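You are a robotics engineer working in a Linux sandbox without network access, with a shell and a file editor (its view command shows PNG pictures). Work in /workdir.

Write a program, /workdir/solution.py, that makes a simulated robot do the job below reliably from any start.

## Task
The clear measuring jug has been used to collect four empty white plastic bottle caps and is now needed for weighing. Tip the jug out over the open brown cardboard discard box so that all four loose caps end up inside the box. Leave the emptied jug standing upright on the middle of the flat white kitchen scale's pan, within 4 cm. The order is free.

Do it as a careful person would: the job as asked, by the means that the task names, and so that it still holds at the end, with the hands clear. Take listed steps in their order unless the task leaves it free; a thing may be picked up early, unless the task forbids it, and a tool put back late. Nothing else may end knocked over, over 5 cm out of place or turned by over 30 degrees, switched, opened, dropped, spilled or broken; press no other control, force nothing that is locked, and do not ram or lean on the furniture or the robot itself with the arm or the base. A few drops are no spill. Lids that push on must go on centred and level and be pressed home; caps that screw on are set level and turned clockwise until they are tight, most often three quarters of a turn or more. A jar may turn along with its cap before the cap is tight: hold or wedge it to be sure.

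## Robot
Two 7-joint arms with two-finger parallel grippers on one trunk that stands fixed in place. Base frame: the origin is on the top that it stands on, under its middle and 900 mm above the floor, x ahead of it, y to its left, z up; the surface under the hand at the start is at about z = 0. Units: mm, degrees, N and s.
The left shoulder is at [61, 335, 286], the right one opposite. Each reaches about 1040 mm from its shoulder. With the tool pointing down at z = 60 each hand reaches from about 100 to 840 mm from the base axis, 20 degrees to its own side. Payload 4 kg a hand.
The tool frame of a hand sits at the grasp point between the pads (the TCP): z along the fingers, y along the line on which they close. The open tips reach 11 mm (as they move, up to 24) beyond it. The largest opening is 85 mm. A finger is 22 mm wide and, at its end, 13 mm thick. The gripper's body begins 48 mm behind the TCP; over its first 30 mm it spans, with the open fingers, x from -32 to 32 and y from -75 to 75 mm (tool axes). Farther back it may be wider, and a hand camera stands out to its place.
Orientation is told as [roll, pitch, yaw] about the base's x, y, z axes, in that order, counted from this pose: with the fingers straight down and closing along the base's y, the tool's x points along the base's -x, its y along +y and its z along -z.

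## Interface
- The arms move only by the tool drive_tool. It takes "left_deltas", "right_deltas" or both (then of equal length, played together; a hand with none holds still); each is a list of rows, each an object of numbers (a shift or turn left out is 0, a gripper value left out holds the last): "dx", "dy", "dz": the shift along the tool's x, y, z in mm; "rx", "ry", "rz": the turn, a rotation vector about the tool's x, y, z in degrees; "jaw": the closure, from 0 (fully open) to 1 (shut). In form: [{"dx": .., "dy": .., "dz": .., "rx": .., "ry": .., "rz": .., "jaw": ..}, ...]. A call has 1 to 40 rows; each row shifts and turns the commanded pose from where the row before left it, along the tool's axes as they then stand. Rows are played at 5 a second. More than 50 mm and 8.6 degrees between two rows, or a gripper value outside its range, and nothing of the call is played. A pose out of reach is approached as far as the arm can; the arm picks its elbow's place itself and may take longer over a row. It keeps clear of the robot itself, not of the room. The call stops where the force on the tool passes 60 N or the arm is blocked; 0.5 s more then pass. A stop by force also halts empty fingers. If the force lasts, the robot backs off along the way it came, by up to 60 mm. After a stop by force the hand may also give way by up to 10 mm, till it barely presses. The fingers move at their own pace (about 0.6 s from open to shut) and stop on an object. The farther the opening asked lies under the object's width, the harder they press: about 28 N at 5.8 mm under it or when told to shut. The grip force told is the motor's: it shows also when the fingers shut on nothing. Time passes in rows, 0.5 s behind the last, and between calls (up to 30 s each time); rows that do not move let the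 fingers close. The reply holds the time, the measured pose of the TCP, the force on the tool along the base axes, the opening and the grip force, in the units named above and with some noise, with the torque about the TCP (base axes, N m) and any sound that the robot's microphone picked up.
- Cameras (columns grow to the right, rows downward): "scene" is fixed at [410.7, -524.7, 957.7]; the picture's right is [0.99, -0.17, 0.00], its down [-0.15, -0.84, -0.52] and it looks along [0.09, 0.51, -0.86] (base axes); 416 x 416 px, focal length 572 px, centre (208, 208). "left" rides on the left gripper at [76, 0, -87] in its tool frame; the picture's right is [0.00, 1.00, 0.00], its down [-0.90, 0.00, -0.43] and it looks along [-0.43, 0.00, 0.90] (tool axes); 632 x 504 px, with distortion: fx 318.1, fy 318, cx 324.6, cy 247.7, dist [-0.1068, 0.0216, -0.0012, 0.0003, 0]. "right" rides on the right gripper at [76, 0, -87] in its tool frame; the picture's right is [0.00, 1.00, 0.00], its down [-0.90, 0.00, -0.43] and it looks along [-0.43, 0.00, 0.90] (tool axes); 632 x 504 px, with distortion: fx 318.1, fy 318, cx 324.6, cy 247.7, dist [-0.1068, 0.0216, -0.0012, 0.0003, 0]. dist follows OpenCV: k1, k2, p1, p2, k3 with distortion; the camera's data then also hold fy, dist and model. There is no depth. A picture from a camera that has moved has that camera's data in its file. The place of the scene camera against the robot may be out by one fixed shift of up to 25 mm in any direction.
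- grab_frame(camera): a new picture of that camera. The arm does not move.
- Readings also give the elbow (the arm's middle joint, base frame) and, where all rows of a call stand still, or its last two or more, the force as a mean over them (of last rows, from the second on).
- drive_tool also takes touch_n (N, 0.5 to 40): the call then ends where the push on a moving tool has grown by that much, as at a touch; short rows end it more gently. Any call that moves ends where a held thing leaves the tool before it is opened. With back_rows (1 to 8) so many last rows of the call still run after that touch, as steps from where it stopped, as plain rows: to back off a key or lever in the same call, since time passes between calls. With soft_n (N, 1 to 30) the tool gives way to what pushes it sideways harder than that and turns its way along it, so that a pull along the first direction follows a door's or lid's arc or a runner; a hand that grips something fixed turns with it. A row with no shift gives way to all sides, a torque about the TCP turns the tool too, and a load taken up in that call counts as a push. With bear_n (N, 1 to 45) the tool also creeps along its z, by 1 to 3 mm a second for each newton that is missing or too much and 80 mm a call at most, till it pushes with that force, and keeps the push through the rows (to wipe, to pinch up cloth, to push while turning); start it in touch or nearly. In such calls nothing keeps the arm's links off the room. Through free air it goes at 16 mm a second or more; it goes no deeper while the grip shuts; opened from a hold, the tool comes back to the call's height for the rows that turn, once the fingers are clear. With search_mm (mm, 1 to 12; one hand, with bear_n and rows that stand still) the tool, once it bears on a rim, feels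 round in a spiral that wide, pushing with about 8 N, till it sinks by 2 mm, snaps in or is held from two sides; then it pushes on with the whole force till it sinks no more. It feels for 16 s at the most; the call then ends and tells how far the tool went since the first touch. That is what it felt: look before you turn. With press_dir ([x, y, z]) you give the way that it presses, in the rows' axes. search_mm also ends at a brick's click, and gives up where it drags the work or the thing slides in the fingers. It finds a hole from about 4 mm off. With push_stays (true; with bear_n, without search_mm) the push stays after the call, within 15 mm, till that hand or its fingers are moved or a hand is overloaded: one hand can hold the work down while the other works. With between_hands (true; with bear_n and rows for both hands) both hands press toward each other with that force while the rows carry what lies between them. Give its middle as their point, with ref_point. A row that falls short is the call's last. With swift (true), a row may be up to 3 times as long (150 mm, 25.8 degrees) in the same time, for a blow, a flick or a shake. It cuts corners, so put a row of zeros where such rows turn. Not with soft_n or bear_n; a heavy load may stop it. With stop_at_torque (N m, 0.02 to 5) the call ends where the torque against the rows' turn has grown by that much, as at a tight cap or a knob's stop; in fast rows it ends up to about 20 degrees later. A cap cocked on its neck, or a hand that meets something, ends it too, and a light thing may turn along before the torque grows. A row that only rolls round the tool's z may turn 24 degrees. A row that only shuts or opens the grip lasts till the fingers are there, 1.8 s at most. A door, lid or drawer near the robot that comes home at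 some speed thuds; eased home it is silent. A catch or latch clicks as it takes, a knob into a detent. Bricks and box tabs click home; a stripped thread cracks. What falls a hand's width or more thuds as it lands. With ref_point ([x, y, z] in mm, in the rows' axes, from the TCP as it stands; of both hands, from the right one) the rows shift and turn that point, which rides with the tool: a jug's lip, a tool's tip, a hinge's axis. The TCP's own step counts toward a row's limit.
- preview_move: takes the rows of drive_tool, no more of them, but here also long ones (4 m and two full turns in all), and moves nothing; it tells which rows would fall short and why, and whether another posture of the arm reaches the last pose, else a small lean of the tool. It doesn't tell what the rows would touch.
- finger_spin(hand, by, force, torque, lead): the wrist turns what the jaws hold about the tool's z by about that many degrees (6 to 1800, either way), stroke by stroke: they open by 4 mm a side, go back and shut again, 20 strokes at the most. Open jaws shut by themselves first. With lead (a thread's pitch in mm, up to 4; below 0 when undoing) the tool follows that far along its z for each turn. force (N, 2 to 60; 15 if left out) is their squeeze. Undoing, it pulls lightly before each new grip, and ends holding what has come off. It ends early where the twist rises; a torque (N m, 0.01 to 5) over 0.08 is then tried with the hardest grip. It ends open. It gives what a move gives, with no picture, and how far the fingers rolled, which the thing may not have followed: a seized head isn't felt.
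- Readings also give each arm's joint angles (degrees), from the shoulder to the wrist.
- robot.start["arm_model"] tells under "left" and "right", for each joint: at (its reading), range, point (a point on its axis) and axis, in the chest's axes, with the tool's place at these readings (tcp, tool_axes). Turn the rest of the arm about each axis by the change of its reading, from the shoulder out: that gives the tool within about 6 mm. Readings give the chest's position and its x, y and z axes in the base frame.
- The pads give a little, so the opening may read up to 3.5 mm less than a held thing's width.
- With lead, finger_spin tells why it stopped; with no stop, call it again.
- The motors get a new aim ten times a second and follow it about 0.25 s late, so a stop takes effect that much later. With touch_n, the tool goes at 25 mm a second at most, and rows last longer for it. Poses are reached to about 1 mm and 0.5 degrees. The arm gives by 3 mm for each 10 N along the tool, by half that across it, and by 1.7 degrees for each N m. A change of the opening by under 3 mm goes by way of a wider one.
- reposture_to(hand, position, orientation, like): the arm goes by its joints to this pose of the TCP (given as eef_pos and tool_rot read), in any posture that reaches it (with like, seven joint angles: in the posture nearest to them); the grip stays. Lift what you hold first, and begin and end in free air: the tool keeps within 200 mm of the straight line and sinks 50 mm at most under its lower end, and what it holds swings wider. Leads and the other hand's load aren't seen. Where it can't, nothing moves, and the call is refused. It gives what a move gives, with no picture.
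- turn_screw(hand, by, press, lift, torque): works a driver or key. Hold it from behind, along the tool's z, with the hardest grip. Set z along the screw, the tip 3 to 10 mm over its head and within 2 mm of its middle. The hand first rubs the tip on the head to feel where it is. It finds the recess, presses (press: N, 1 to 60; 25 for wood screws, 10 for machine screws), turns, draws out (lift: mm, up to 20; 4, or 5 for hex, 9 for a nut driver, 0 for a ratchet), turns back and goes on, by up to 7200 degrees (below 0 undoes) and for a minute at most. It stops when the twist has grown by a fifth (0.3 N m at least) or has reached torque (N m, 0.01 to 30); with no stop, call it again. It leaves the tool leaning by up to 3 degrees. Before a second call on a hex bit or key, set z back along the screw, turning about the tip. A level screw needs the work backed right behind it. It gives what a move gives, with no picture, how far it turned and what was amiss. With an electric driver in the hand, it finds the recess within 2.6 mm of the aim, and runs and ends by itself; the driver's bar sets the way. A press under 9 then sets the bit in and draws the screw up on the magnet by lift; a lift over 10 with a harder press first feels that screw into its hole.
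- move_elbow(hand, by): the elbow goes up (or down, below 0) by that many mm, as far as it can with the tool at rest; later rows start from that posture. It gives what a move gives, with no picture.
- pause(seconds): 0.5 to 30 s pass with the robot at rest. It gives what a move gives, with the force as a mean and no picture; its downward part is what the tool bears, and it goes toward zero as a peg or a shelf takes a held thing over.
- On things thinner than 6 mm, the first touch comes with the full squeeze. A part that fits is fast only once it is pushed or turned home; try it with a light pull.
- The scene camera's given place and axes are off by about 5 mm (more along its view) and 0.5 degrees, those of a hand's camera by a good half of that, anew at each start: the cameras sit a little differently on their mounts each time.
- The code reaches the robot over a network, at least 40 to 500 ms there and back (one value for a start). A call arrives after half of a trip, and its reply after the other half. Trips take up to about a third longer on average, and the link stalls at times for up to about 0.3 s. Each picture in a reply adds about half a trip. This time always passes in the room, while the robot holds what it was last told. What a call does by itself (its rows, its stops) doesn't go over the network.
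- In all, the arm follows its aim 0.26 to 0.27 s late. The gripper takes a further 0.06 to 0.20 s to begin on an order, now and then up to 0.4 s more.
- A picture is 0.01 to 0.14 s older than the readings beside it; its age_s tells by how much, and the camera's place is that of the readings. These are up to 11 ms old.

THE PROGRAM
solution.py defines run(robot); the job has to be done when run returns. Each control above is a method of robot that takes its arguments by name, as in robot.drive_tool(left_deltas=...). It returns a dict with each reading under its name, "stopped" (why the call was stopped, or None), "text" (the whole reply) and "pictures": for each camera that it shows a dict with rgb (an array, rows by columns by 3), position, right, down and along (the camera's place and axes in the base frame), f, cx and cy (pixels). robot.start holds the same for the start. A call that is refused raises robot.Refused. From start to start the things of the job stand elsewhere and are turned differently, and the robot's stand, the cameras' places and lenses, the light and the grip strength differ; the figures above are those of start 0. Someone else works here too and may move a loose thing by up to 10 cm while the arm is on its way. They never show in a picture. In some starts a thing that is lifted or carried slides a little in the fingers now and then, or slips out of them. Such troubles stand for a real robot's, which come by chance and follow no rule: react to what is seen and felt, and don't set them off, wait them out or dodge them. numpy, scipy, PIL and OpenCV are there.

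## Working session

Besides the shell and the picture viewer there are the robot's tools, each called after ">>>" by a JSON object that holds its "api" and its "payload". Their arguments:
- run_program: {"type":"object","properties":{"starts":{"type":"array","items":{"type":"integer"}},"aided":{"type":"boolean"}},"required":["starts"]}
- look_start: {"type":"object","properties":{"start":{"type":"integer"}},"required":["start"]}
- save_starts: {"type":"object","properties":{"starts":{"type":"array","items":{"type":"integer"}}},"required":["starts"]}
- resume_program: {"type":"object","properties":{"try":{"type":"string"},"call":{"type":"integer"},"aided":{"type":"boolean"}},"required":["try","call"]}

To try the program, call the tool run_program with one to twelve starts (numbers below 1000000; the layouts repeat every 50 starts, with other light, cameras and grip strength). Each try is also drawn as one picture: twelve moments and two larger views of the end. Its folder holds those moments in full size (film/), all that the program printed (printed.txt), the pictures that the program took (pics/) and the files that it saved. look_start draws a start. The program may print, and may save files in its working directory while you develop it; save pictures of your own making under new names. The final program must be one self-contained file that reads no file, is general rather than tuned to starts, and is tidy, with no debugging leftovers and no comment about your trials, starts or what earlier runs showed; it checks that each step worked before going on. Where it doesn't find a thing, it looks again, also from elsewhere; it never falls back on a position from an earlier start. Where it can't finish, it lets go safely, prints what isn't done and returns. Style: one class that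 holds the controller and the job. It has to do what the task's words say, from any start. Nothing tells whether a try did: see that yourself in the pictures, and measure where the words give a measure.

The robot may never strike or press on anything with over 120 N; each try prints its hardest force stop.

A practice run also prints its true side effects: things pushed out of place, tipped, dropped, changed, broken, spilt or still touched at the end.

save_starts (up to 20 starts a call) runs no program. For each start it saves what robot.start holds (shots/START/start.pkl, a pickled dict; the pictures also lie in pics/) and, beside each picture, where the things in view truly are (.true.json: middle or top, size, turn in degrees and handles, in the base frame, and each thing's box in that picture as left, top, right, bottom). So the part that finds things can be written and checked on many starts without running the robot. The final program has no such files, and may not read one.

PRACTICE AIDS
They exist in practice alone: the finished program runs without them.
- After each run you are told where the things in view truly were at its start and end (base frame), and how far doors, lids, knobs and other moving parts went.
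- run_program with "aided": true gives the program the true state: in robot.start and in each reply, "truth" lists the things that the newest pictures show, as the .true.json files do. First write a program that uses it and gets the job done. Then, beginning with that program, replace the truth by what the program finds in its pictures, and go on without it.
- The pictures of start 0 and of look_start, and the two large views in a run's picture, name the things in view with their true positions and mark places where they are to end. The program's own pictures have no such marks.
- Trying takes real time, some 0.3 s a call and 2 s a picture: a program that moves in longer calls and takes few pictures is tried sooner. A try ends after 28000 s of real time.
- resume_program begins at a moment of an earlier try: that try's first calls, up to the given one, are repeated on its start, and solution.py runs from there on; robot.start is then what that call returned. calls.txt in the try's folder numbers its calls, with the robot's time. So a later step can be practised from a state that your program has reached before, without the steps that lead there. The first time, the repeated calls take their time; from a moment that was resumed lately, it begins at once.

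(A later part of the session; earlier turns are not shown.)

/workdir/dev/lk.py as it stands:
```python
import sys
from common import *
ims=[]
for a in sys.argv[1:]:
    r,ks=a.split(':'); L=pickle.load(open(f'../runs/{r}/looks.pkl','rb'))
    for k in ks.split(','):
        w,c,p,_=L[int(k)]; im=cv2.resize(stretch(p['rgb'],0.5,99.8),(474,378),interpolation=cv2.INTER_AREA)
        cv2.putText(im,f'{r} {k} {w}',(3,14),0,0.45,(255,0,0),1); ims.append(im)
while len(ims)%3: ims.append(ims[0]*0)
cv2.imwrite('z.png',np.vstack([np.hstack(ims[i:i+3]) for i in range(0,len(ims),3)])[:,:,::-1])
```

>>> {"api": "run_program", "payload": {"starts": [91012,91013,91014,91015,91016,91017], "aided": true}}

```text
start 91012: the program ran to its end; ended at 251 s after 135 calls; force stops 0; side effects: jug tipped; jug was dropped, not set down; picture: runs/037_start91012/film.png
truly, at the start (base frame, mm): measuring jug middle [531.0, -11.0, 73.0], turned 23.0 degrees; delivery carton middle [430.0, 242.0, 75.0], turned 87.0 degrees; kitchen scale pan top [448.0, -205.0, 18.0], turned -90.0 degrees; bottle cap middle [507.0, -43.0, 12.0], turned 114.0 degrees; bottle cap middle [492.0, -6.0, 12.0], turned 111.0 degrees; bottle cap middle [543.0, -28.0, 12.0], turned 111.0 degrees; bottle cap middle [528.0, 8.0, 12.0], turned 114.0 degrees; bottle cap middle [444.0, -353.0, 190.0], turned -93.0 degrees; bottle cap middle [515.0, -347.0, 190.0], turned -90.0 degrees; bottle cap middle [445.0, 475.0, 196.0], turned -80.0 degrees; clear ticket flap middle [233.0, 95.0, -3.0], turned to -0.0 degrees (shut 0.0, open 105.0); bottle cap middle [524.0, 478.0, 196.0], turned -110.0 degrees; bottle cap middle [588.0, -356.0, 190.0], turned -88.0 degrees; price ticket middle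 [270.0, 77.0, -25.0], turned -90.0 degrees; bottle cap middle [442.0, -452.0, 190.0], turned -92.0 degrees
truly, at the end (base frame, mm): measuring jug middle [395.0, 31.0, 87.0], turned 177.0 degrees; delivery carton middle [432.0, 264.0, 75.0], turned 87.0 degrees; kitchen scale pan top [448.0, -205.0, 18.0], turned -90.0 degrees; bottle cap middle [487.0, 176.0, 25.0], turned 96.0 degrees; bottle cap middle [454.0, 159.0, 14.0], turned -110.0 degrees; bottle cap middle [488.0, 221.0, 14.0], turned -102.0 degrees; bottle cap middle [391.0, 163.0, 14.0], turned -91.0 degrees; green power key middle [345.0, 646.0, 320.0], slid to -0.0 (shut 0.0, open 4.0); kitchen scale middle [430.0, -205.0, 9.0], turned -90.0 degrees; price ticket middle [270.0, 77.0, -25.0], turned -90.0 degrees; clear ticket flap middle [233.0, 95.0, -3.0], turned to -0.0 degrees (shut 0.0, open 105.0); bottle cap middle [515.0, -347.0, 190.0], turned -90.0 degrees; bottle cap middle [445.0, 475.0, 196.0], turned -80.0 degrees; kitchen scale tare button middle [344.0, -260.0, 19.0], slid to -0.0 (shut 0.0, open 2.0); bottle cap middle [524.0, 478.0, 196.0], turned -110.0 degrees; bottle cap middle [588.0, -356.0, 190.0], turned -88.0 degrees
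truly, parts that move: clear ticket flap turns from 0 (shut) to 105 (open) degrees: -0 at the start, -0 to -0 on the way, -0 at the end; green power key slides from 0 (shut) to 4 (open) mm: -0 at the start, -0 to -0 on the way, -0 at the end; kitchen scale tare button slides from 0 (shut) to 2 (open) mm: -0 at the start, -0 to -0 on the way, -0 at the end
layout 12 drop ('check_pour', 1, 0.1)
Setback: the jug's wall is not between the fingers
Setback: the fallen jug does not lie as expected
Setback: the fallen jug does not lie as expected
Setback: the fallen jug does not lie as expected
Setback: the fallen jug does not lie as expected
Setback: the fallen jug does not lie as expected
Setback: the fallen jug does not lie as expected
Setback: the fallen jug does not lie as expected
Not done: the emptied jug does not stand on the middle of the scale.

start 91013: the program ran to its end; ended at 195 s after 87 calls; force stops 0; side effects: none; picture: runs/037_start91013/film.png
truly, at the start (base frame, mm): measuring jug middle [472.0, -51.0, 73.0], turned 23.0 degrees; delivery carton middle [362.0, 214.0, 75.0], turned 12.0 degrees; kitchen scale pan top [398.0, -255.0, 18.0], turned -90.0 degrees; bottle cap middle [449.0, -83.0, 12.0], turned 114.0 degrees; bottle cap middle [433.0, -47.0, 12.0], turned 111.0 degrees; bottle cap middle [485.0, -67.0, 12.0], turned 111.0 degrees; bottle cap middle [469.0, -31.0, 12.0], turned 114.0 degrees; bottle cap middle [394.0, -403.0, 190.0], turned -93.0 degrees; bottle cap middle [465.0, -397.0, 190.0], turned -90.0 degrees; bottle cap middle [538.0, -406.0, 190.0], turned -88.0 degrees; bottle cap middle [395.0, 425.0, 196.0], turned -80.0 degrees; bottle cap middle [392.0, -502.0, 190.0], turned -92.0 degrees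; green tea bottle middle [394.0, -403.0, 97.0], turned -93.0 degrees; kitchen scale middle [380.0, -255.0, 9.0], turned -90.0 degrees; bottle cap middle [474.0, 428.0, 196.0], turned -110.0 degrees; kitchen scale tare button middle [294.0, -310.0, 19.0], slid to -0.0 (shut 0.0, open 2.0)
truly, at the end (base frame, mm): measuring jug middle [392.0, -251.0, 91.0], turned 169.0 degrees; delivery carton middle [360.0, 218.0, 75.0], turned 13.0 degrees; kitchen scale pan top [398.0, -255.0, 18.0], turned -90.0 degrees; bottle cap middle [408.0, 181.0, 25.0], turned -75.0 degrees; bottle cap middle [295.0, 166.0, 14.0], turned 69.0 degrees; bottle cap middle [310.0, 216.0, 14.0], turned 132.0 degrees; bottle cap middle [374.0, 166.0, 14.0], turned 118.0 degrees; bottle cap middle [394.0, -403.0, 190.0], turned -93.0 degrees; bottle cap middle [465.0, -397.0, 190.0], turned -90.0 degrees; bottle cap middle [538.0, -406.0, 190.0], turned -88.0 degrees; kitchen scale middle [380.0, -255.0, 9.0], turned -90.0 degrees; green tea bottle middle [394.0, -403.0, 97.0], turned -93.0 degrees; green tea bottle middle [465.0, -397.0, 97.0], turned -90.0 degrees; bottle cap middle [392.0, -502.0, 190.0], turned -92.0 degrees; kitchen scale tare button middle [294.0, -310.0, 19.0], slid to -0.0 (shut 0.0, open 2.0); green tea bottle middle [538.0, -406.0, 97.0], turned -88.0 degrees
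truly, parts that move: kitchen scale tare button slides from 0 (shut) to 2 (open) mm: -0 at the start, -0 to -0 on the way, -0 at the end; green power key slides from 0 (shut) to 4 (open) mm: -0 at the start, -0 to -0 on the way, -0 at the end; clear ticket flap turns from 0 (shut) to 105 (open) degrees: -0 at the start, -0 to -0 on the way, -0 at the end
layout 13 drop ('check_pour', 1, 0.5)
Setback: the jug's wall is not between the fingers
Done: the four caps are in the box and the empty jug stands on the scale.

start 91014: the program ran to its end; ended at 201 s after 90 calls; force stops 0; side effects: none; picture: runs/037_start91014/film.png
truly, at the start (base frame, mm): measuring jug middle [388.0, 20.0, 73.0], turned -178.0 degrees; delivery carton middle [448.0, 270.0, 75.0], turned 70.0 degrees; kitchen scale pan top [448.0, -155.0, 18.0], turned -90.0 degrees; bottle cap middle [422.0, 41.0, 12.0], turned -86.0 degrees; bottle cap middle [423.0, 2.0, 12.0], turned -90.0 degrees; bottle cap middle [383.0, 40.0, 12.0], turned -90.0 degrees; bottle cap middle [384.0, 1.0, 12.0], turned -87.0 degrees; bottle cap middle [444.0, -303.0, 190.0], turned -93.0 degrees; bottle cap middle [515.0, -297.0, 190.0], turned -90.0 degrees; bottle cap middle [588.0, -306.0, 190.0], turned -88.0 degrees; bottle cap middle [442.0, -402.0, 190.0], turned -92.0 degrees; green tea bottle middle [444.0, -303.0, 97.0], turned -93.0 degrees; bottle cap middle [515.0, -404.0, 190.0], turned -89.0 degrees; kitchen scale middle [430.0, -155.0, 9.0], turned -90.0 degrees; kitchen scale tare button middle [344.0, -210.0, 19.0], slid to -0.0 (shut 0.0, open 2.0); green tea bottle middle [515.0, -297.0, 97.0], turned -90.0 degrees
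truly, at the end (base frame, mm): measuring jug middle [457.0, -153.0, 91.0], turned 0.0 degrees; delivery carton middle [454.0, 291.0, 75.0], turned 74.0 degrees; kitchen scale pan top [448.0, -155.0, 18.0], turned -90.0 degrees; bottle cap middle [446.0, 312.0, 14.0], turned -54.0 degrees; bottle cap middle [396.0, 312.0, 14.0], turned -175.0 degrees; bottle cap middle [500.0, 221.0, 27.0], turned 116.0 degrees; bottle cap middle [452.0, 234.0, 14.0], turned -121.0 degrees; bottle cap middle [444.0, -303.0, 190.0], turned -93.0 degrees; bottle cap middle [515.0, -297.0, 190.0], turned -90.0 degrees; bottle cap middle [588.0, -306.0, 190.0], turned -88.0 degrees; kitchen scale middle [430.0, -155.0, 9.0], turned -90.0 degrees; green tea bottle middle [444.0, -303.0, 97.0], turned -93.0 degrees; green tea bottle middle [515.0, -297.0, 97.0], turned -90.0 degrees; kitchen scale tare button middle [344.0, -210.0, 19.0], slid to -0.0 (shut 0.0, open 2.0); green tea bottle middle [588.0, -306.0, 97.0], turned -88.0 degrees; green tea bottle middle [442.0, -402.0, 97.0], turned -92.0 degrees
truly, parts that move: kitchen scale tare button slides from 0 (shut) to 2 (open) mm: -0 at the start, -0 to -0 on the way, -0 at the end; clear ticket flap turns from 0 (shut) to 105 (open) degrees: -0 at the start, -0 to -0 on the way, -0 at the end
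layout 14 drop ('check_pour', 1, 0.9)
Setback: the jug's wall is not between the fingers
Done: the four caps are in the box and the empty jug stands on the scale.

start 91015: the program ran to its end; ended at 250 s after 114 calls; force stops 0; side effects: none; picture: runs/037_start91015/film.png
truly, at the start (base frame, mm): measuring jug middle [517.0, -19.0, 73.0], turned -6.0 degrees; delivery carton middle [474.0, 222.0, 75.0], turned 14.0 degrees; kitchen scale pan top [448.0, -205.0, 18.0], turned -90.0 degrees; bottle cap middle [481.0, -35.0, 12.0], turned 86.0 degrees; bottle cap middle [485.0, 4.0, 12.0], turned 83.0 degrees; bottle cap middle [520.0, -38.0, 12.0], turned 83.0 degrees; bottle cap middle [523.0, 1.0, 12.0], turned 85.0 degrees; bottle cap middle [444.0, -353.0, 190.0], turned -93.0 degrees; bottle cap middle [515.0, -347.0, 190.0], turned -90.0 degrees; bottle cap middle [445.0, 475.0, 196.0], turned -80.0 degrees; bottle cap middle [442.0, -452.0, 190.0], turned -92.0 degrees; bottle cap middle [524.0, 478.0, 196.0], turned -110.0 degrees; green tea bottle middle [444.0, -353.0, 97.0], turned -93.0 degrees; bottle cap middle [515.0, -454.0, 190.0], turned -89.0 degrees; kitchen scale tare button middle [344.0, -260.0, 19.0], slid to -0.0 (shut 0.0, open 2.0); kitchen scale middle [430.0, -205.0, 9.0], turned -90.0 degrees
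truly, at the end (base frame, mm): measuring jug middle [435.0, -209.0, 91.0], turned 179.0 degrees; delivery carton middle [474.0, 222.0, 75.0], turned 14.0 degrees; kitchen scale pan top [448.0, -205.0, 18.0], turned -90.0 degrees; bottle cap middle [481.0, 163.0, 14.0], turned -65.0 degrees; bottle cap middle [446.0, 178.0, 14.0], turned -23.0 degrees; bottle cap middle [539.0, 181.0, 14.0], turned -36.0 degrees; bottle cap middle [504.0, 173.0, 31.0], turned -87.0 degrees; bottle cap middle [444.0, -353.0, 190.0], turned -93.0 degrees; bottle cap middle [515.0, -347.0, 190.0], turned -90.0 degrees; bottle cap middle [588.0, -356.0, 190.0], turned -88.0 degrees; green tea bottle middle [444.0, -353.0, 97.0], turned -93.0 degrees; kitchen scale middle [430.0, -205.0, 9.0], turned -90.0 degrees; green tea bottle middle [515.0, -347.0, 97.0], turned -90.0 degrees; bottle cap middle [442.0, -452.0, 190.0], turned -92.0 degrees; kitchen scale tare button middle [344.0, -260.0, 19.0], slid to -0.0 (shut 0.0, open 2.0); green tea bottle middle [588.0, -356.0, 97.0], turned -88.0 degrees
truly, parts that move: kitchen scale tare button slides from 0 (shut) to 2 (open) mm: -0 at the start, -0 to -0 on the way, -0 at the end; green power key slides from 0 (shut) to 4 (open) mm: -0 at the start, -0 to -0 on the way, -0 at the end; clear ticket flap turns from 0 (shut) to 105 (open) degrees: -0 at the start, -0 to -0 on the way, -0 at the end
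layout 15 drop ('put_on_scale', 1, 1)
Setback: the jug's wall is not between the fingers
Setback: the fallen jug does not lie as expected
Done: the four caps are in the box and the empty jug stands on the scale.

start 91016: the program ran to its end; ended at 217 s after 95 calls; force stops 0; side effects: jug was dropped, not set down; picture: runs/037_start91016/film.png
truly, at the start (base frame, mm): measuring jug middle [590.0, 5.0, 73.0], turned -6.0 degrees; delivery carton middle [481.0, 241.0, 75.0], turned 23.0 degrees; kitchen scale pan top [498.0, -205.0, 18.0], turned -90.0 degrees; bottle cap middle [554.0, -10.0, 12.0], turned 85.0 degrees; bottle cap middle [558.0, 29.0, 12.0], turned 82.0 degrees; bottle cap middle [592.0, -15.0, 12.0], turned 82.0 degrees; bottle cap middle [597.0, 24.0, 12.0], turned 85.0 degrees; bottle cap middle [494.0, -353.0, 190.0], turned -93.0 degrees; bottle cap middle [565.0, -347.0, 190.0], turned -90.0 degrees; bottle cap middle [495.0, 475.0, 196.0], turned -80.0 degrees; kitchen scale tare button middle [394.0, -260.0, 19.0], slid to -0.0 (shut 0.0, open 2.0); bottle cap middle [492.0, -452.0, 190.0], turned -92.0 degrees; green tea bottle middle [494.0, -353.0, 97.0], turned -93.0 degrees; kitchen scale middle [480.0, -205.0, 9.0], turned -90.0 degrees; clear ticket flap middle [283.0, 95.0, -3.0], turned to -0.0 degrees (shut 0.0, open 105.0); bottle cap middle [638.0, -356.0, 190.0], turned -88.0 degrees
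truly, at the end (base frame, mm): measuring jug middle [480.0, -204.0, 91.0], turned 171.0 degrees; delivery carton middle [481.0, 241.0, 75.0], turned 23.0 degrees; kitchen scale pan top [498.0, -205.0, 18.0], turned -90.0 degrees; bottle cap middle [489.0, 244.0, 14.0], turned -76.0 degrees; bottle cap middle [454.0, 171.0, 14.0], turned -59.0 degrees; bottle cap middle [381.0, 214.0, 14.0], turned -50.0 degrees; bottle cap middle [590.0, 237.0, 14.0], turned 167.0 degrees; bottle cap middle [494.0, -353.0, 190.0], turned -93.0 degrees; bottle cap middle [565.0, -347.0, 190.0], turned -90.0 degrees; bottle cap middle [638.0, -356.0, 190.0], turned -88.0 degrees; green tea bottle middle [494.0, -353.0, 97.0], turned -93.0 degrees; kitchen scale middle [480.0, -205.0, 9.0], turned -90.0 degrees; green tea bottle middle [565.0, -347.0, 97.0], turned -90.0 degrees; bottle cap middle [492.0, -452.0, 190.0], turned -92.0 degrees; kitchen scale tare button middle [394.0, -260.0, 19.0], slid to -0.0 (shut 0.0, open 2.0); green tea bottle middle [638.0, -356.0, 97.0], turned -88.0 degrees
truly, parts that move: kitchen scale tare button slides from 0 (shut) to 2 (open) mm: -0 at the start, -0 to -0 on the way, -0 at the end; clear ticket flap turns from 0 (shut) to 105 (open) degrees: -0 at the start, -0 to -0 on the way, -0 at the end; green power key slides from 0 (shut) to 4 (open) mm: -0 at the start, -0 to -0 on the way, -0 at the end
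layout 16 drop ('put_on_scale', 2, 1)
Setback: the jug's wall is not between the fingers
Done: the four caps are in the box and the empty jug stands on the scale.

start 91017: the program ran to its end; ended at 205 s after 96 calls; force stops 0; side effects: jug was dropped, not set down; picture: runs/037_start91017/film.png
truly, at the start (base frame, mm): measuring jug middle [360.0, -81.0, 73.0], turned 6.0 degrees; delivery carton middle [451.0, 203.0, 75.0], turned 0.0 degrees; kitchen scale pan top [448.0, -255.0, 18.0], turned -90.0 degrees; bottle cap middle [328.0, -104.0, 12.0], turned 97.0 degrees; bottle cap middle [324.0, -65.0, 12.0], turned 94.0 degrees; bottle cap middle [367.0, -100.0, 12.0], turned 94.0 degrees; bottle cap middle [362.0, -61.0, 12.0], turned 97.0 degrees; bottle cap middle [444.0, -403.0, 190.0], turned -93.0 degrees; bottle cap middle [445.0, 425.0, 196.0], turned -80.0 degrees; bottle cap middle [442.0, -502.0, 190.0], turned -92.0 degrees; bottle cap middle [588.0, -406.0, 190.0], turned -88.0 degrees; bottle cap middle [524.0, 428.0, 196.0], turned -110.0 degrees; green tea bottle middle [444.0, -403.0, 97.0], turned -93.0 degrees; kitchen scale tare button middle [344.0, -310.0, 19.0], slid to -0.0 (shut 0.0, open 2.0); bottle cap middle [515.0, -504.0, 190.0], turned -89.0 degrees; kitchen scale middle [430.0, -255.0, 9.0], turned -90.0 degrees
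truly, at the end (base frame, mm): measuring jug middle [460.0, -247.0, 91.0], turned 29.0 degrees; delivery carton middle [451.0, 203.0, 75.0], turned 0.0 degrees; kitchen scale pan top [448.0, -255.0, 18.0], turned -90.0 degrees; bottle cap middle [441.0, 136.0, 25.0], turned -173.0 degrees; bottle cap middle [369.0, 147.0, 14.0], turned -123.0 degrees; bottle cap middle [442.0, 167.0, 14.0], turned -1.0 degrees; bottle cap middle [476.0, 158.0, 23.0], turned 162.0 degrees; bottle cap middle [444.0, -403.0, 190.0], turned -93.0 degrees; bottle cap middle [515.0, -397.0, 190.0], turned -90.0 degrees; bottle cap middle [588.0, -406.0, 190.0], turned -88.0 degrees; kitchen scale middle [430.0, -255.0, 9.0], turned -90.0 degrees; green tea bottle middle [444.0, -403.0, 97.0], turned -93.0 degrees; green tea bottle middle [515.0, -397.0, 97.0], turned -90.0 degrees; bottle cap middle [442.0, -502.0, 190.0], turned -92.0 degrees; kitchen scale tare button middle [344.0, -310.0, 19.0], slid to -0.0 (shut 0.0, open 2.0); green tea bottle middle [588.0, -406.0, 97.0], turned -88.0 degrees
truly, parts that move: kitchen scale tare button slides from 0 (shut) to 2 (open) mm: -0 at the start, -0 to -0 on the way, -0 at the end; green power key slides from 0 (shut) to 4 (open) mm: -0 at the start, -0 to -0 on the way, -0 at the end; clear ticket flap turns from 0 (shut) to 105 (open) degrees: -0 at the start, -0 to -0 on the way, -0 at the end
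layout 17 drop ('put_on_scale', 3, 0.2)
Setback: the jug's wall is not between the fingers
Done: the four caps are in the box and the empty jug stands on the scale.
```

```bash
cd /workdir/dev; for d in 91012; do echo == $d; sed -n '/DROP/,$p' ../runs/037_start$d/trace.txt | grep -v "scale_model\|jug_model" | head -50 | cut -c1-190; done
```

```text
== 91012
DROP
play<check_pour r t 65.2 [444, -77, 306] Fz 0.6 w 0.3 28.4 q [43, 23, 12, 78, -2, 82, -36] el 675
grip r t 68.0 [444, -78, 306] Fz 0.7 w 51.6 0.1 q [43, 23, 12, 78, -2, 82, -36] el 674
play<withdraw r t 68.8 [444, -78, 306] Fz 0.1 w 51.6 0.2 q [43, 23, 12, 78, -2, 82, -36] el 674
 look 9 left ([395.0, 31.0, 87.0], [[316.0, 41.0, 103.0]], 45)
    see_box Box(place=array([426.4, 273.9,   0. ]), size=array([269.4, 178.9]), yaw=86.72950744628906)
rep:find_jug<find_jug r t 78.7 [421, -30, 430] Fz -0.2 w 51.6 0.1 q [38, 23, -4, 55, 1, 102, 139] el 674
 look 10 right ([395.0, 31.0, 87.0], [[316.0, 41.0, 103.0]], 45)
rep:find_jug<find_jug r t 82.8 [400, 70, 400] Fz 0.2 w 51.6 0.1 q [47, 31, -6, 47, 3, 102, 129] el 648
 look 11 right ([395.0, 31.0, 87.0], [[316.0, 41.0, 103.0]], 45)
rep:find_jug<find_jug r t 87.8 [420, -200, 430] Fz 0.5 w 51.6 0.0 q [17, 10, -3, 73, 0, 97, 160] el 701
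 look 12 right ([395.0, 31.0, 87.0], [[316.0, 41.0, 103.0]], 45)
rep:find_jug<find_jug r t 92.7 [330, -29, 400] Fz 0.2 w 51.6 0.1 q [35, 13, -17, 75, 4, 92, 128] el 695
 look 13 right ([395.0, 31.0, 87.0], [[316.0, 41.0, 103.0]], 45)
play<count_boxed l t 96.9 [381, 272, 413] Fz 0.4 w 85.3 0.1 q [-19, -13, -24, 100, -4, 73, -5] el 694
 look 14 left ([395.0, 31.0, 87.0], [[316.0, 41.0, 103.0]], 45)
    see_box Box(place=array([427.3, 267.5,   0. ]), size=array([249.6, 176.2]), yaw=86.633544921875)
    see_boxed 4
rep:watch<count_boxed l t 99.8 [355, 376, 576] Fz 0.5 w 85.3 0.2 q [-26, -6, 3, 66, -20, 108, 18] el 704
rep:find_fallen<work r t 101.5 [420, -30, 430] Fz -0.5 w 51.6 0.0 q [37, 23, -5, 56, 2, 102, 139] el 673
 look 15 right ([395.0, 31.0, 87.0], [[316.0, 41.0, 103.0]], 45)
    see_fallen [413.3  27.6   0. ]
play<confirm_fallen r t 103.2 [439, 30, 310] Fz 0.0 w 51.6 0.0 q [41, 30, -4, 66, 2, 84, 135] el 650
 look 16 right ([395.0, 31.0, 87.0], [[316.0, 41.0, 103.0]], 45)
    fallen_model 0.49 [413.3  42.6   0. ] 270.0
play<withdraw r t 104.8 [439, 29, 310] Fz 0.1 w 51.6 0.0 q [41, 30, -4, 66, 2, 84, 135] el 652
 look 17 left ([395.0, 31.0, 87.0], [[316.0, 41.0, 103.0]], 45)
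    see_box Box(place=array([425.9, 274.1,   0. ]), size=array([269.9, 179.1]), yaw=86.18592071533203)
rep:find_jug<find_jug r t 106.7 [420, -30, 430] Fz -0.8 w 51.6 0.1 q [37, 23, -5, 55, 2, 102, 139] el 678
 look 18 right ([395.0, 31.0, 87.0], [[316.0, 41.0, 103.0]], 45)
rep:find_jug<find_jug r t 111.5 [400, 70, 400] Fz 0.3 w 51.6 0.1 q [47, 31, -7, 47, 3, 102, 128] el 646
 look 19 right ([395.0, 31.0, 87.0], [[316.0, 41.0, 103.0]], 45)
rep:find_jug<find_jug r t 116.2 [420, -200, 430] Fz 0.5 w 51.6 0.1 q [18, 10, -2, 73, 0, 97, 160] el 704
 look 20 right ([395.0, 31.0, 87.0], [[316.0, 41.0, 103.0]], 45)
rep:find_jug<find_jug r t 121.6 [330, -30, 400] Fz 0.9 w 51.6 0.1 q [36, 13, -16, 75, 4, 93, 129] el 695
 look 21 right ([395.0, 31.0, 87.0], [[316.0, 41.0, 103.0]], 45)
rep:find_fallen<work r t 125.7 [421, -30, 429] Fz -1.1 w 51.6 0.1 q [37, 23, -5, 55, 2, 102, 139] el 674
 look 22 right ([395.0, 31.0, 87.0], [[316.0, 41.0, 103.0]], 45)
    see_fallen [413.6  23.6   0. ]
play<confirm_fallen r t 127.6 [436, 23, 309] Fz 0.7 w 51.6 0.1 q [40, 29, -5, 68, 2, 83, 135] el 654
 look 23 right ([395.0, 31.0, 87.0], [[316.0, 41.0, 103.0]], 45)
    fallen_model 0.49 [415.1  41.6   0. ] 270.0
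play<withdraw r t 129.0 [438, 24, 310] Fz 0.2 w 51.6 0.0 q [40, 29, -5, 67, 2, 84, 135] el 653
 look 24 left ([395.0, 31.0, 87.0], [[316.0, 41.0, 103.0]], 45)
    see_box Box(place=array([426.1, 274. ,   0. ]), size=array([269.7, 179.3]), yaw=86.42366790771484)
rep:find_jug<find_jug r t 131.0 [420, -30, 431] Fz -0.4 w 51.6 0.1 q [38, 22, -3, 56, 1, 102, 140] el 673
 look 25 right ([395.0, 31.0, 87.0], [[316.0, 41.0, 103.0]], 45)
rep:find_jug<find_jug r t 135.2 [400, 71, 400] Fz -0.2 w 51.6 0.1 q [47, 31, -5, 47, 2, 102, 129] el 646
 look 26 right ([395.0, 31.0, 87.0], [[316.0, 41.0, 103.0]], 45)
rep:find_jug<find_jug r t 140.2 [420, -200, 430] Fz 0.3 w 51.6 0.1 q [18, 10, -3, 73, 0, 97, 160] el 700
```

```bash
cd /workdir/dev; for d in 91013 91014 91015 91016 91017; do echo == $d; sed -n '/DROP/,$p' ../runs/037_start$d/trace.txt | grep -A2 "fallen\|stand_up\|DROP" | grep -v "scale_model\|jug_model\|^--\|see_box" | cut -c1-135; done
```

```text
== 91013
== 91014
DROP
play<check_pour r t 65.6 [453, -59, 306] Fz -0.2 w 0.0 35.4 q [49, 26, 21, 74, -6, 84, -34] el 664
grip r t 68.6 [453, -59, 306] Fz 0.0 w 51.7 0.0 q [49, 26, 21, 74, -6, 84, -34] el 664
rep:find_fallen<work r t 102.9 [420, -30, 429] Fz -1.0 w 51.7 0.1 q [37, 23, -4, 56, 2, 102, 139] el 675
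 look 15 right ([440.0, 58.0, 48.0], [[512.0, 71.0, 13.0]], 86)
    see_fallen [426.1  52.9   0. ]
play<confirm_fallen r t 104.9 [450, 53, 309] Fz 0.4 w 51.7 0.0 q [43, 34, -3, 59, 2, 87, 134] el 634
 look 16 right ([440.0, 58.0, 48.0], [[512.0, 71.0, 13.0]], 86)
    fallen_model 0.65 [427.6  63.4   0. ] 93.0
play<confirm_fallen r t 109.1 [430, 38, 312] Fz -0.1 w 51.7 0.1 q [53, 30, 15, 66, -7, 85, 54] el 652
 look 17 right ([440.0, 58.0, 48.0], [[512.0, 71.0, 13.0]], 86)
    fallen_model 0.68 [429.1  45.4   0. ] 93.0
play<turn_fallen r t 111.2 [431, -3, 161] Fz 0.4 w 85.4 0.1 q [50, 33, 14, 90, -9, 58, 60] el 636
play<turn_fallen r t 115.2 [433, -2, 91] Fz 1.6 w 85.8 0.2 q [49, 39, 12, 94, -10, 48, 60] el 611 stopped in row 17 (right hand): the f
play<turn_fallen r t 119.9 [535, 35, 90] Fz 8.1 w 85.7 1.1 q [32, 52, -13, 68, 12, 62, 135] el 548
play<withdraw r t 122.1 [535, 36, 305] Fz 0.3 w 85.4 0.0 q [32, 44, -16, 43, 11, 94, 137] el 590
play<confirm_fallen r t 123.2 [513, 36, 309] Fz -0.6 w 85.4 0.0 q [32, 41, -16, 48, 10, 92, 136] el 605
 look 18 right ([473.0, 53.0, 48.0], [[465.0, 125.0, 13.0]], 86)
    fallen_model 0.79 [472.   40.5   0. ] 180.0
rep:stand_up<work r t 132.2 [382, 40, 308] Fz -0.8 w 85.4 0.1 q [90, 17, 17, 108, 56, 55, -18] el 688
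play<stand_up r t 141.7 [436, 40, 111] Fz 0.0 w 85.4 0.0 q [86, 43, 24, 117, 85, 30, -60] el 590
grip r t 143.1 [440, 40, 121] Fz 13.4 w 27.3 36.2 q [88, 44, 26, 118, 88, 32, -64] el 586
play<stand_up r t 147.0 [435, 41, 168] Fz -1.3 w 4.2 41.2 q [32, 38, -23, 82, 17, 63, 33] el 618
play<stand_up r t 150.1 [436, 40, 128] Fz -1.8 w 4.2 41.2 q [33, 41, -22, 86, 19, 56, 30] el 605 stopped in row 12 (right hand): the fo
grip r t 151.5 [436, 41, 128] Fz -0.4 w 51.2 0.2 q [33, 40, -21, 86, 19, 56, 30] el 608
play<stand_up r t 153.6 [431, 42, 348] Fz 0.3 w 51.2 0.1 q [34, 31, -24, 60, 14, 90, 36] el 648
rep:stand_up<work r t 159.7 [420, -30, 430] Fz 0.7 w 51.2 0.1 q [38, 23, -4, 56, 2, 102, 139] el 675
rep:find_jug<find_jug r t 160.6 [420, -30, 430] Fz -0.4 w 51.2 0.1 q [38, 23, -4, 56, 2, 102, 139] el 675
 look 19 right ([385.0, 48.0, 73.0], [[339.0, 114.0, 80.0]], 0)
== 91015
DROP
play<put_on_scale r t 75.3 [450, -109, 305] Fz 0.2 w 0.3 24.2 q [44, 22, 18, 81, -3, 80, -31] el 676
grip r t 78.2 [450, -109, 305] Fz 0.0 w 51.0 0.0 q [44, 22, 18, 81, -3, 80, -31] el 676
rep:find_fallen<work r t 109.2 [420, -30, 429] Fz 0.3 w 51.0 0.1 q [38, 23, -3, 56, 1, 102, 140] el 674
 look 16 right ([411.0, 2.0, 48.0], [[339.0, 10.0, 13.0]], 86)
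    see_fallen [421.9   4.9   0. ]
play<confirm_fallen r t 111.8 [448, 4, 312] Fz -0.5 w 51.0 0.1 q [38, 28, -5, 68, 2, 84, 138] el 655
 look 17 right ([411.0, 2.0, 48.0], [[339.0, 10.0, 13.0]], 86)
    fallen_model 0.73 [423.4 -17.6   0. ] 90.0
play<confirm_fallen r t 115.9 [422, -43, 310] Fz -0.2 w 51.0 0.0 q [48, 21, 14, 80, -5, 80, 56] el 678
 look 18 right ([411.0, 2.0, 48.0], [[339.0, 10.0, 13.0]], 86)
    fallen_model 0.78 [429.4 -14.6   0. ] 90.0
play<turn_fallen r t 117.8 [431, -63, 160] Fz 0.2 w 85.3 0.1 q [45, 29, 14, 98, -8, 54, 62] el 655
play<turn_fallen r t 121.7 [429, -62, 94] Fz -1.2 w 85.3 0.0 q [44, 35, 13, 102, -10, 44, 64] el 630 stopped in row 16 (right hand): th
play<turn_fallen r t 126.6 [535, -15, 31] Fz -0.3 w 85.3 0.1 q [26, 53, -14, 78, 14, 51, 136] el 539
play<withdraw r t 129.6 [536, -17, 309] Fz -0.5 w 85.3 0.1 q [26, 39, -17, 52, 10, 90, 140] el 617
play<confirm_fallen r t 130.5 [511, -15, 309] Fz -0.6 w 85.3 0.1 q [26, 36, -18, 58, 10, 88, 139] el 631
 look 19 right ([415.0, 7.0, 48.0], [[342.0, 6.0, 13.0]], 86)
    fallen_model 0.40 [523.   6.   0.] 184.0
play<withdraw r t 132.6 [512, -15, 310] Fz -0.2 w 85.3 0.0 q [26, 36, -18, 58, 10, 88, 139] el 626
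 look 20 left ([415.0, 7.0, 48.0], [[342.0, 6.0, 13.0]], 86)
rep:find_fallen<work r t 152.9 [420, -30, 430] Fz 0.4 w 85.3 0.1 q [37, 23, -4, 56, 2, 102, 139] el 675
 look 25 right ([415.0, 7.0, 48.0], [[342.0, 6.0, 13.0]], 86)
    see_fallen [425.9   6.8   0. ]
play<confirm_fallen r t 154.7 [450, 7, 311] Fz 0.8 w 85.3 0.0 q [39, 29, -3, 67, 1, 84, 138] el 653
 look 26 right ([415.0, 7.0, 48.0], [[342.0, 6.0, 13.0]], 86)
    fallen_model 0.61 [430.4 -18.7   0. ] 96.0
play<confirm_fallen r t 158.8 [434, -44, 309] Fz 0.0 w 85.3 0.0 q [47, 23, 15, 78, -6, 80, 63] el 674
 look 27 right ([415.0, 7.0, 48.0], [[342.0, 6.0, 13.0]], 86)
    fallen_model 0.65 [430.4  14.3   0. ] 98.0
play<turn_fallen r t 160.8 [439, -32, 160] Fz 0.1 w 85.3 0.1 q [47, 32, 13, 93, -8, 56, 65] el 643
play<turn_fallen r t 164.5 [436, -35, 95] Fz 2.1 w 85.9 0.5 q [45, 37, 11, 98, -9, 46, 66] el 624 stopped in row 15 (right hand): the f
play<turn_fallen r t 169.0 [535, -16, 93] Fz 6.3 w 85.9 0.0 q [26, 48, -14, 76, 12, 58, 138] el 571
play<withdraw r t 171.2 [534, -16, 303] Fz 0.8 w 85.2 0.0 q [26, 39, -17, 54, 11, 89, 140] el 618
play<confirm_fallen r t 172.1 [512, -16, 310] Fz 0.1 w 85.2 0.1 q [26, 36, -18, 58, 10, 88, 139] el 626
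 look 28 right ([486.0, -33.0, 48.0], [[478.0, -105.0, 13.0]], 86)
    fallen_model 0.84 [482.5 -18.    0. ] 180.0
rep:stand_up<work r t 181.4 [393, -18, 308] Fz 0.4 w 85.2 0.0 q [84, 11, 13, 117, 61, 53, -21] el 700
play<stand_up r t 190.8 [447, -18, 113] Fz 0.2 w 85.2 0.1 q [79, 40, 20, 127, 104, 33, -76] el 610
grip r t 192.8 [449, -17, 119] Fz 10.9 w 28.8 20.8 q [80, 40, 20, 127, 105, 35, -77] el 603
play<stand_up r t 197.1 [447, -19, 169] Fz -2.2 w 3.6 12.1 q [24, 34, -24, 89, 17, 58, 36] el 634
play<stand_up r t 200.3 [446, -17, 130] Fz -0.6 w 3.6 12.6 q [26, 37, -23, 93, 20, 52, 34] el 622 stopped in row 13 (right hand): the f
grip r t 201.7 [446, -17, 130] Fz 0.9 w 51.3 0.1 q [26, 37, -23, 93, 20, 52, 34] el 623
play<stand_up r t 203.8 [444, -17, 348] Fz 0.7 w 51.3 0.1 q [25, 26, -26, 68, 14, 86, 41] el 669
rep:stand_up<work r t 209.6 [420, -30, 430] Fz 0.4 w 51.3 0.1 q [37, 23, -5, 56, 2, 102, 139] el 674
rep:find_jug<find_jug r t 210.5 [420, -30, 430] Fz -0.7 w 51.3 0.1 q [37, 23, -5, 56, 2, 102, 139] el 675
 look 29 right ([396.0, -29.0, 73.0], [[352.0, -96.0, 80.0]], 0)
== 91016
DROP
play<put_on_scale r t 78.6 [498, -152, 305] Fz 0.4 w 0.0 28.3 q [36, 25, 19, 76, -4, 82, -23] el 665
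grip r t 81.8 [498, -152, 305] Fz -0.3 w 51.8 0.1 q [36, 25, 19, 76, -4, 82, -23] el 665
rep:find_fallen<work r t 111.3 [420, -30, 429] Fz -0.1 w 51.8 0.1 q [38, 23, -3, 56, 1, 102, 140] el 670
 look 17 right ([543.0, -9.0, 48.0], [[523.0, 61.0, 13.0]], 86)
    see_fallen [537.1 -26.    0. ]
play<confirm_fallen r t 114.4 [563, -26, 312] Fz -1.1 w 51.8 0.1 q [30, 40, -3, 47, 2, 93, 148] el 605
 look 18 right ([543.0, -9.0, 48.0], [[523.0, 61.0, 13.0]], 86)
    fallen_model 0.70 [552.1 -17.    0. ] 21.0
play<confirm_fallen r t 121.3 [528, -26, 309] Fz 0.1 w 51.8 0.1 q [47, 37, 32, 57, -18, 90, -1] el 618
 look 19 right ([543.0, -9.0, 48.0], [[523.0, 61.0, 13.0]], 86)
    fallen_model 0.79 [549.1 -23.    0. ] 21.0
play<turn_fallen r t 123.4 [505, -40, 161] Fz 0.3 w 85.0 0.0 q [50, 39, 30, 82, -20, 64, 4] el 610
play<turn_fallen r t 127.3 [504, -40, 94] Fz 1.0 w 85.0 0.4 q [49, 44, 28, 87, -24, 55, 7] el 587 stopped in row 16 (right hand): the f
play<turn_fallen r t 134.8 [592, -11, 91] Fz 7.3 w 85.6 0.3 q [24, 55, -16, 61, 14, 66, 141] el 531
play<withdraw r t 136.9 [591, -12, 304] Fz -1.0 w 85.2 0.2 q [26, 48, -18, 35, 13, 98, 144] el 567
play<confirm_fallen r t 137.8 [568, -12, 309] Fz -0.7 w 85.2 0.0 q [26, 44, -19, 43, 13, 95, 142] el 594
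 look 20 right ([536.0, -28.0, 48.0], [[528.0, -100.0, 13.0]], 86)
    fallen_model 0.86 [539.5 -12.    0. ] 180.0
rep:stand_up<work r t 147.1 [450, -12, 308] Fz -0.7 w 85.2 0.1 q [80, 14, 19, 113, 62, 45, -15] el 696
play<stand_up r t 156.5 [502, -12, 112] Fz 0.9 w 85.2 0.0 q [75, 42, 25, 120, 107, 26, -72] el 595
grip r t 158.5 [504, -10, 120] Fz 9.9 w 29.7 25.3 q [76, 42, 25, 121, 108, 29, -74] el 594
play<stand_up r t 162.8 [504, -14, 169] Fz -1.9 w 3.7 17.5 q [22, 40, -25, 79, 19, 63, 40] el 613
play<stand_up r t 166.1 [504, -12, 126] Fz -0.1 w 3.1 17.9 q [23, 43, -24, 83, 21, 57, 38] el 598 stopped in row 13 (right hand): the f
grip r t 167.4 [504, -13, 126] Fz -0.2 w 51.4 0.1 q [23, 42, -24, 83, 21, 56, 38] el 600
play<stand_up r t 169.4 [500, -12, 346] Fz -0.5 w 51.4 0.1 q [24, 33, -26, 58, 16, 90, 44] el 637
rep:stand_up<work r t 175.2 [420, -30, 430] Fz -0.7 w 51.4 0.0 q [38, 22, -3, 56, 2, 102, 140] el 676
rep:find_jug<find_jug r t 176.0 [420, -30, 430] Fz 0.2 w 51.4 0.0 q [38, 23, -3, 56, 2, 102, 139] el 676
 look 21 right ([454.0, -24.0, 73.0], [[410.0, -90.0, 80.0]], 0)
== 91017
DROP
play<put_on_scale r t 73.9 [453, -198, 207] Fz 0.0 w 0.0 20.7 q [26, 21, 7, 100, 2, 61, -25] el 675
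grip r t 76.7 [453, -198, 207] Fz 0.2 w 50.7 0.1 q [26, 21, 7, 100, 2, 61, -25] el 675
rep:find_fallen<work r t 106.2 [420, -30, 430] Fz 0.0 w 50.7 0.0 q [37, 23, -4, 55, 2, 102, 139] el 672
 look 17 right ([434.0, -72.0, 48.0], [[366.0, -46.0, 13.0]], 86)
    see_fallen [445.9 -76.1   0. ]
play<confirm_fallen r t 107.9 [474, -77, 310] Fz 0.4 w 50.7 0.0 q [30, 25, -2, 74, 1, 81, 148] el 671
 look 18 right ([434.0, -72.0, 48.0], [[366.0, -46.0, 13.0]], 86)
    fallen_model 0.67 [447.4 -76.1   0. ] 75.0
play<confirm_fallen r t 112.4 [437, -100, 310] Fz -0.2 w 50.7 0.1 q [43, 19, 17, 84, -6, 78, 49] el 686
 look 19 right ([434.0, -72.0, 48.0], [[366.0, -46.0, 13.0]], 86)
    fallen_model 0.82 [445.9 -74.6   0. ] 73.0
play<turn_fallen r t 114.3 [433, -122, 159] Fz -0.3 w 84.8 0.1 q [40, 26, 16, 104, -9, 52, 55] el 663
play<turn_fallen r t 118.1 [431, -119, 94] Fz 1.7 w 85.1 1.3 q [40, 32, 15, 108, -12, 41, 57] el 638 stopped in row 16 (right hand): th
play<turn_fallen r t 123.6 [538, -63, 92] Fz 6.6 w 85.5 1.5 q [21, 46, -16, 81, 14, 55, 140] el 580
play<withdraw r t 125.6 [539, -64, 305] Fz -0.4 w 84.6 0.2 q [19, 35, -20, 60, 12, 87, 144] el 631
play<confirm_fallen r t 126.5 [516, -63, 310] Fz -0.6 w 84.6 0.0 q [20, 32, -21, 64, 11, 86, 142] el 641
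 look 20 right ([486.0, -88.0, 48.0], [[471.0, -159.0, 13.0]], 86)
    fallen_model 0.85 [487.  -73.5   0. ] 174.0
rep:stand_up<work r t 136.0 [398, -64, 308] Fz 0.9 w 84.6 0.0 q [85, 8, 16, 120, 61, 55, -24] el 701
play<stand_up r t 145.3 [451, -69, 113] Fz -0.2 w 84.6 0.1 q [76, 38, 21, 130, 103, 33, -78] el 612
grip r t 146.6 [454, -69, 118] Fz 8.1 w 29.8 17.8 q [77, 39, 21, 130, 103, 36, -79] el 608
play<stand_up r t 151.0 [450, -70, 170] Fz -1.9 w 3.8 21.9 q [18, 30, -24, 96, 16, 55, 36] el 651
play<stand_up r t 154.3 [451, -70, 128] Fz 0.3 w 3.8 21.2 q [20, 34, -22, 99, 19, 49, 33] el 634 stopped in row 13 (right hand): the fo
grip r t 155.5 [451, -70, 128] Fz -0.1 w 51.3 0.1 q [20, 34, -22, 99, 19, 48, 33] el 638
play<stand_up r t 157.5 [448, -72, 347] Fz -1.1 w 51.3 0.1 q [18, 22, -26, 75, 12, 84, 41] el 679
rep:stand_up<work r t 163.3 [420, -30, 430] Fz -0.9 w 51.3 0.1 q [37, 23, -4, 56, 2, 102, 139] el 673
rep:find_jug<find_jug r t 164.2 [420, -30, 430] Fz -0.6 w 51.3 0.2 q [37, 23, -4, 56, 2, 102, 139] el 673
 look 21 right ([400.0, -76.0, 73.0], [[348.0, -137.0, 80.0]], 0)
```

```bash
cd /workdir/runs; ls 037_start91013 037_start91016; wc -l 037_start91013/trace.txt; grep -a -n "DROP" 037_start91013/trace.txt; cd ../dev; python lk.py 037_start91015:17,18,26,27 037_start91014:16,17
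```

```text
037_start91013:
calls.txt
film
film.png
looks.pkl
pics
printed.txt
solution.py
trace.txt

037_start91016:
calls.txt
film
film.png
looks.pkl
pics
printed.txt
solution.py
trace.txt
139 037_start91013/trace.txt
```

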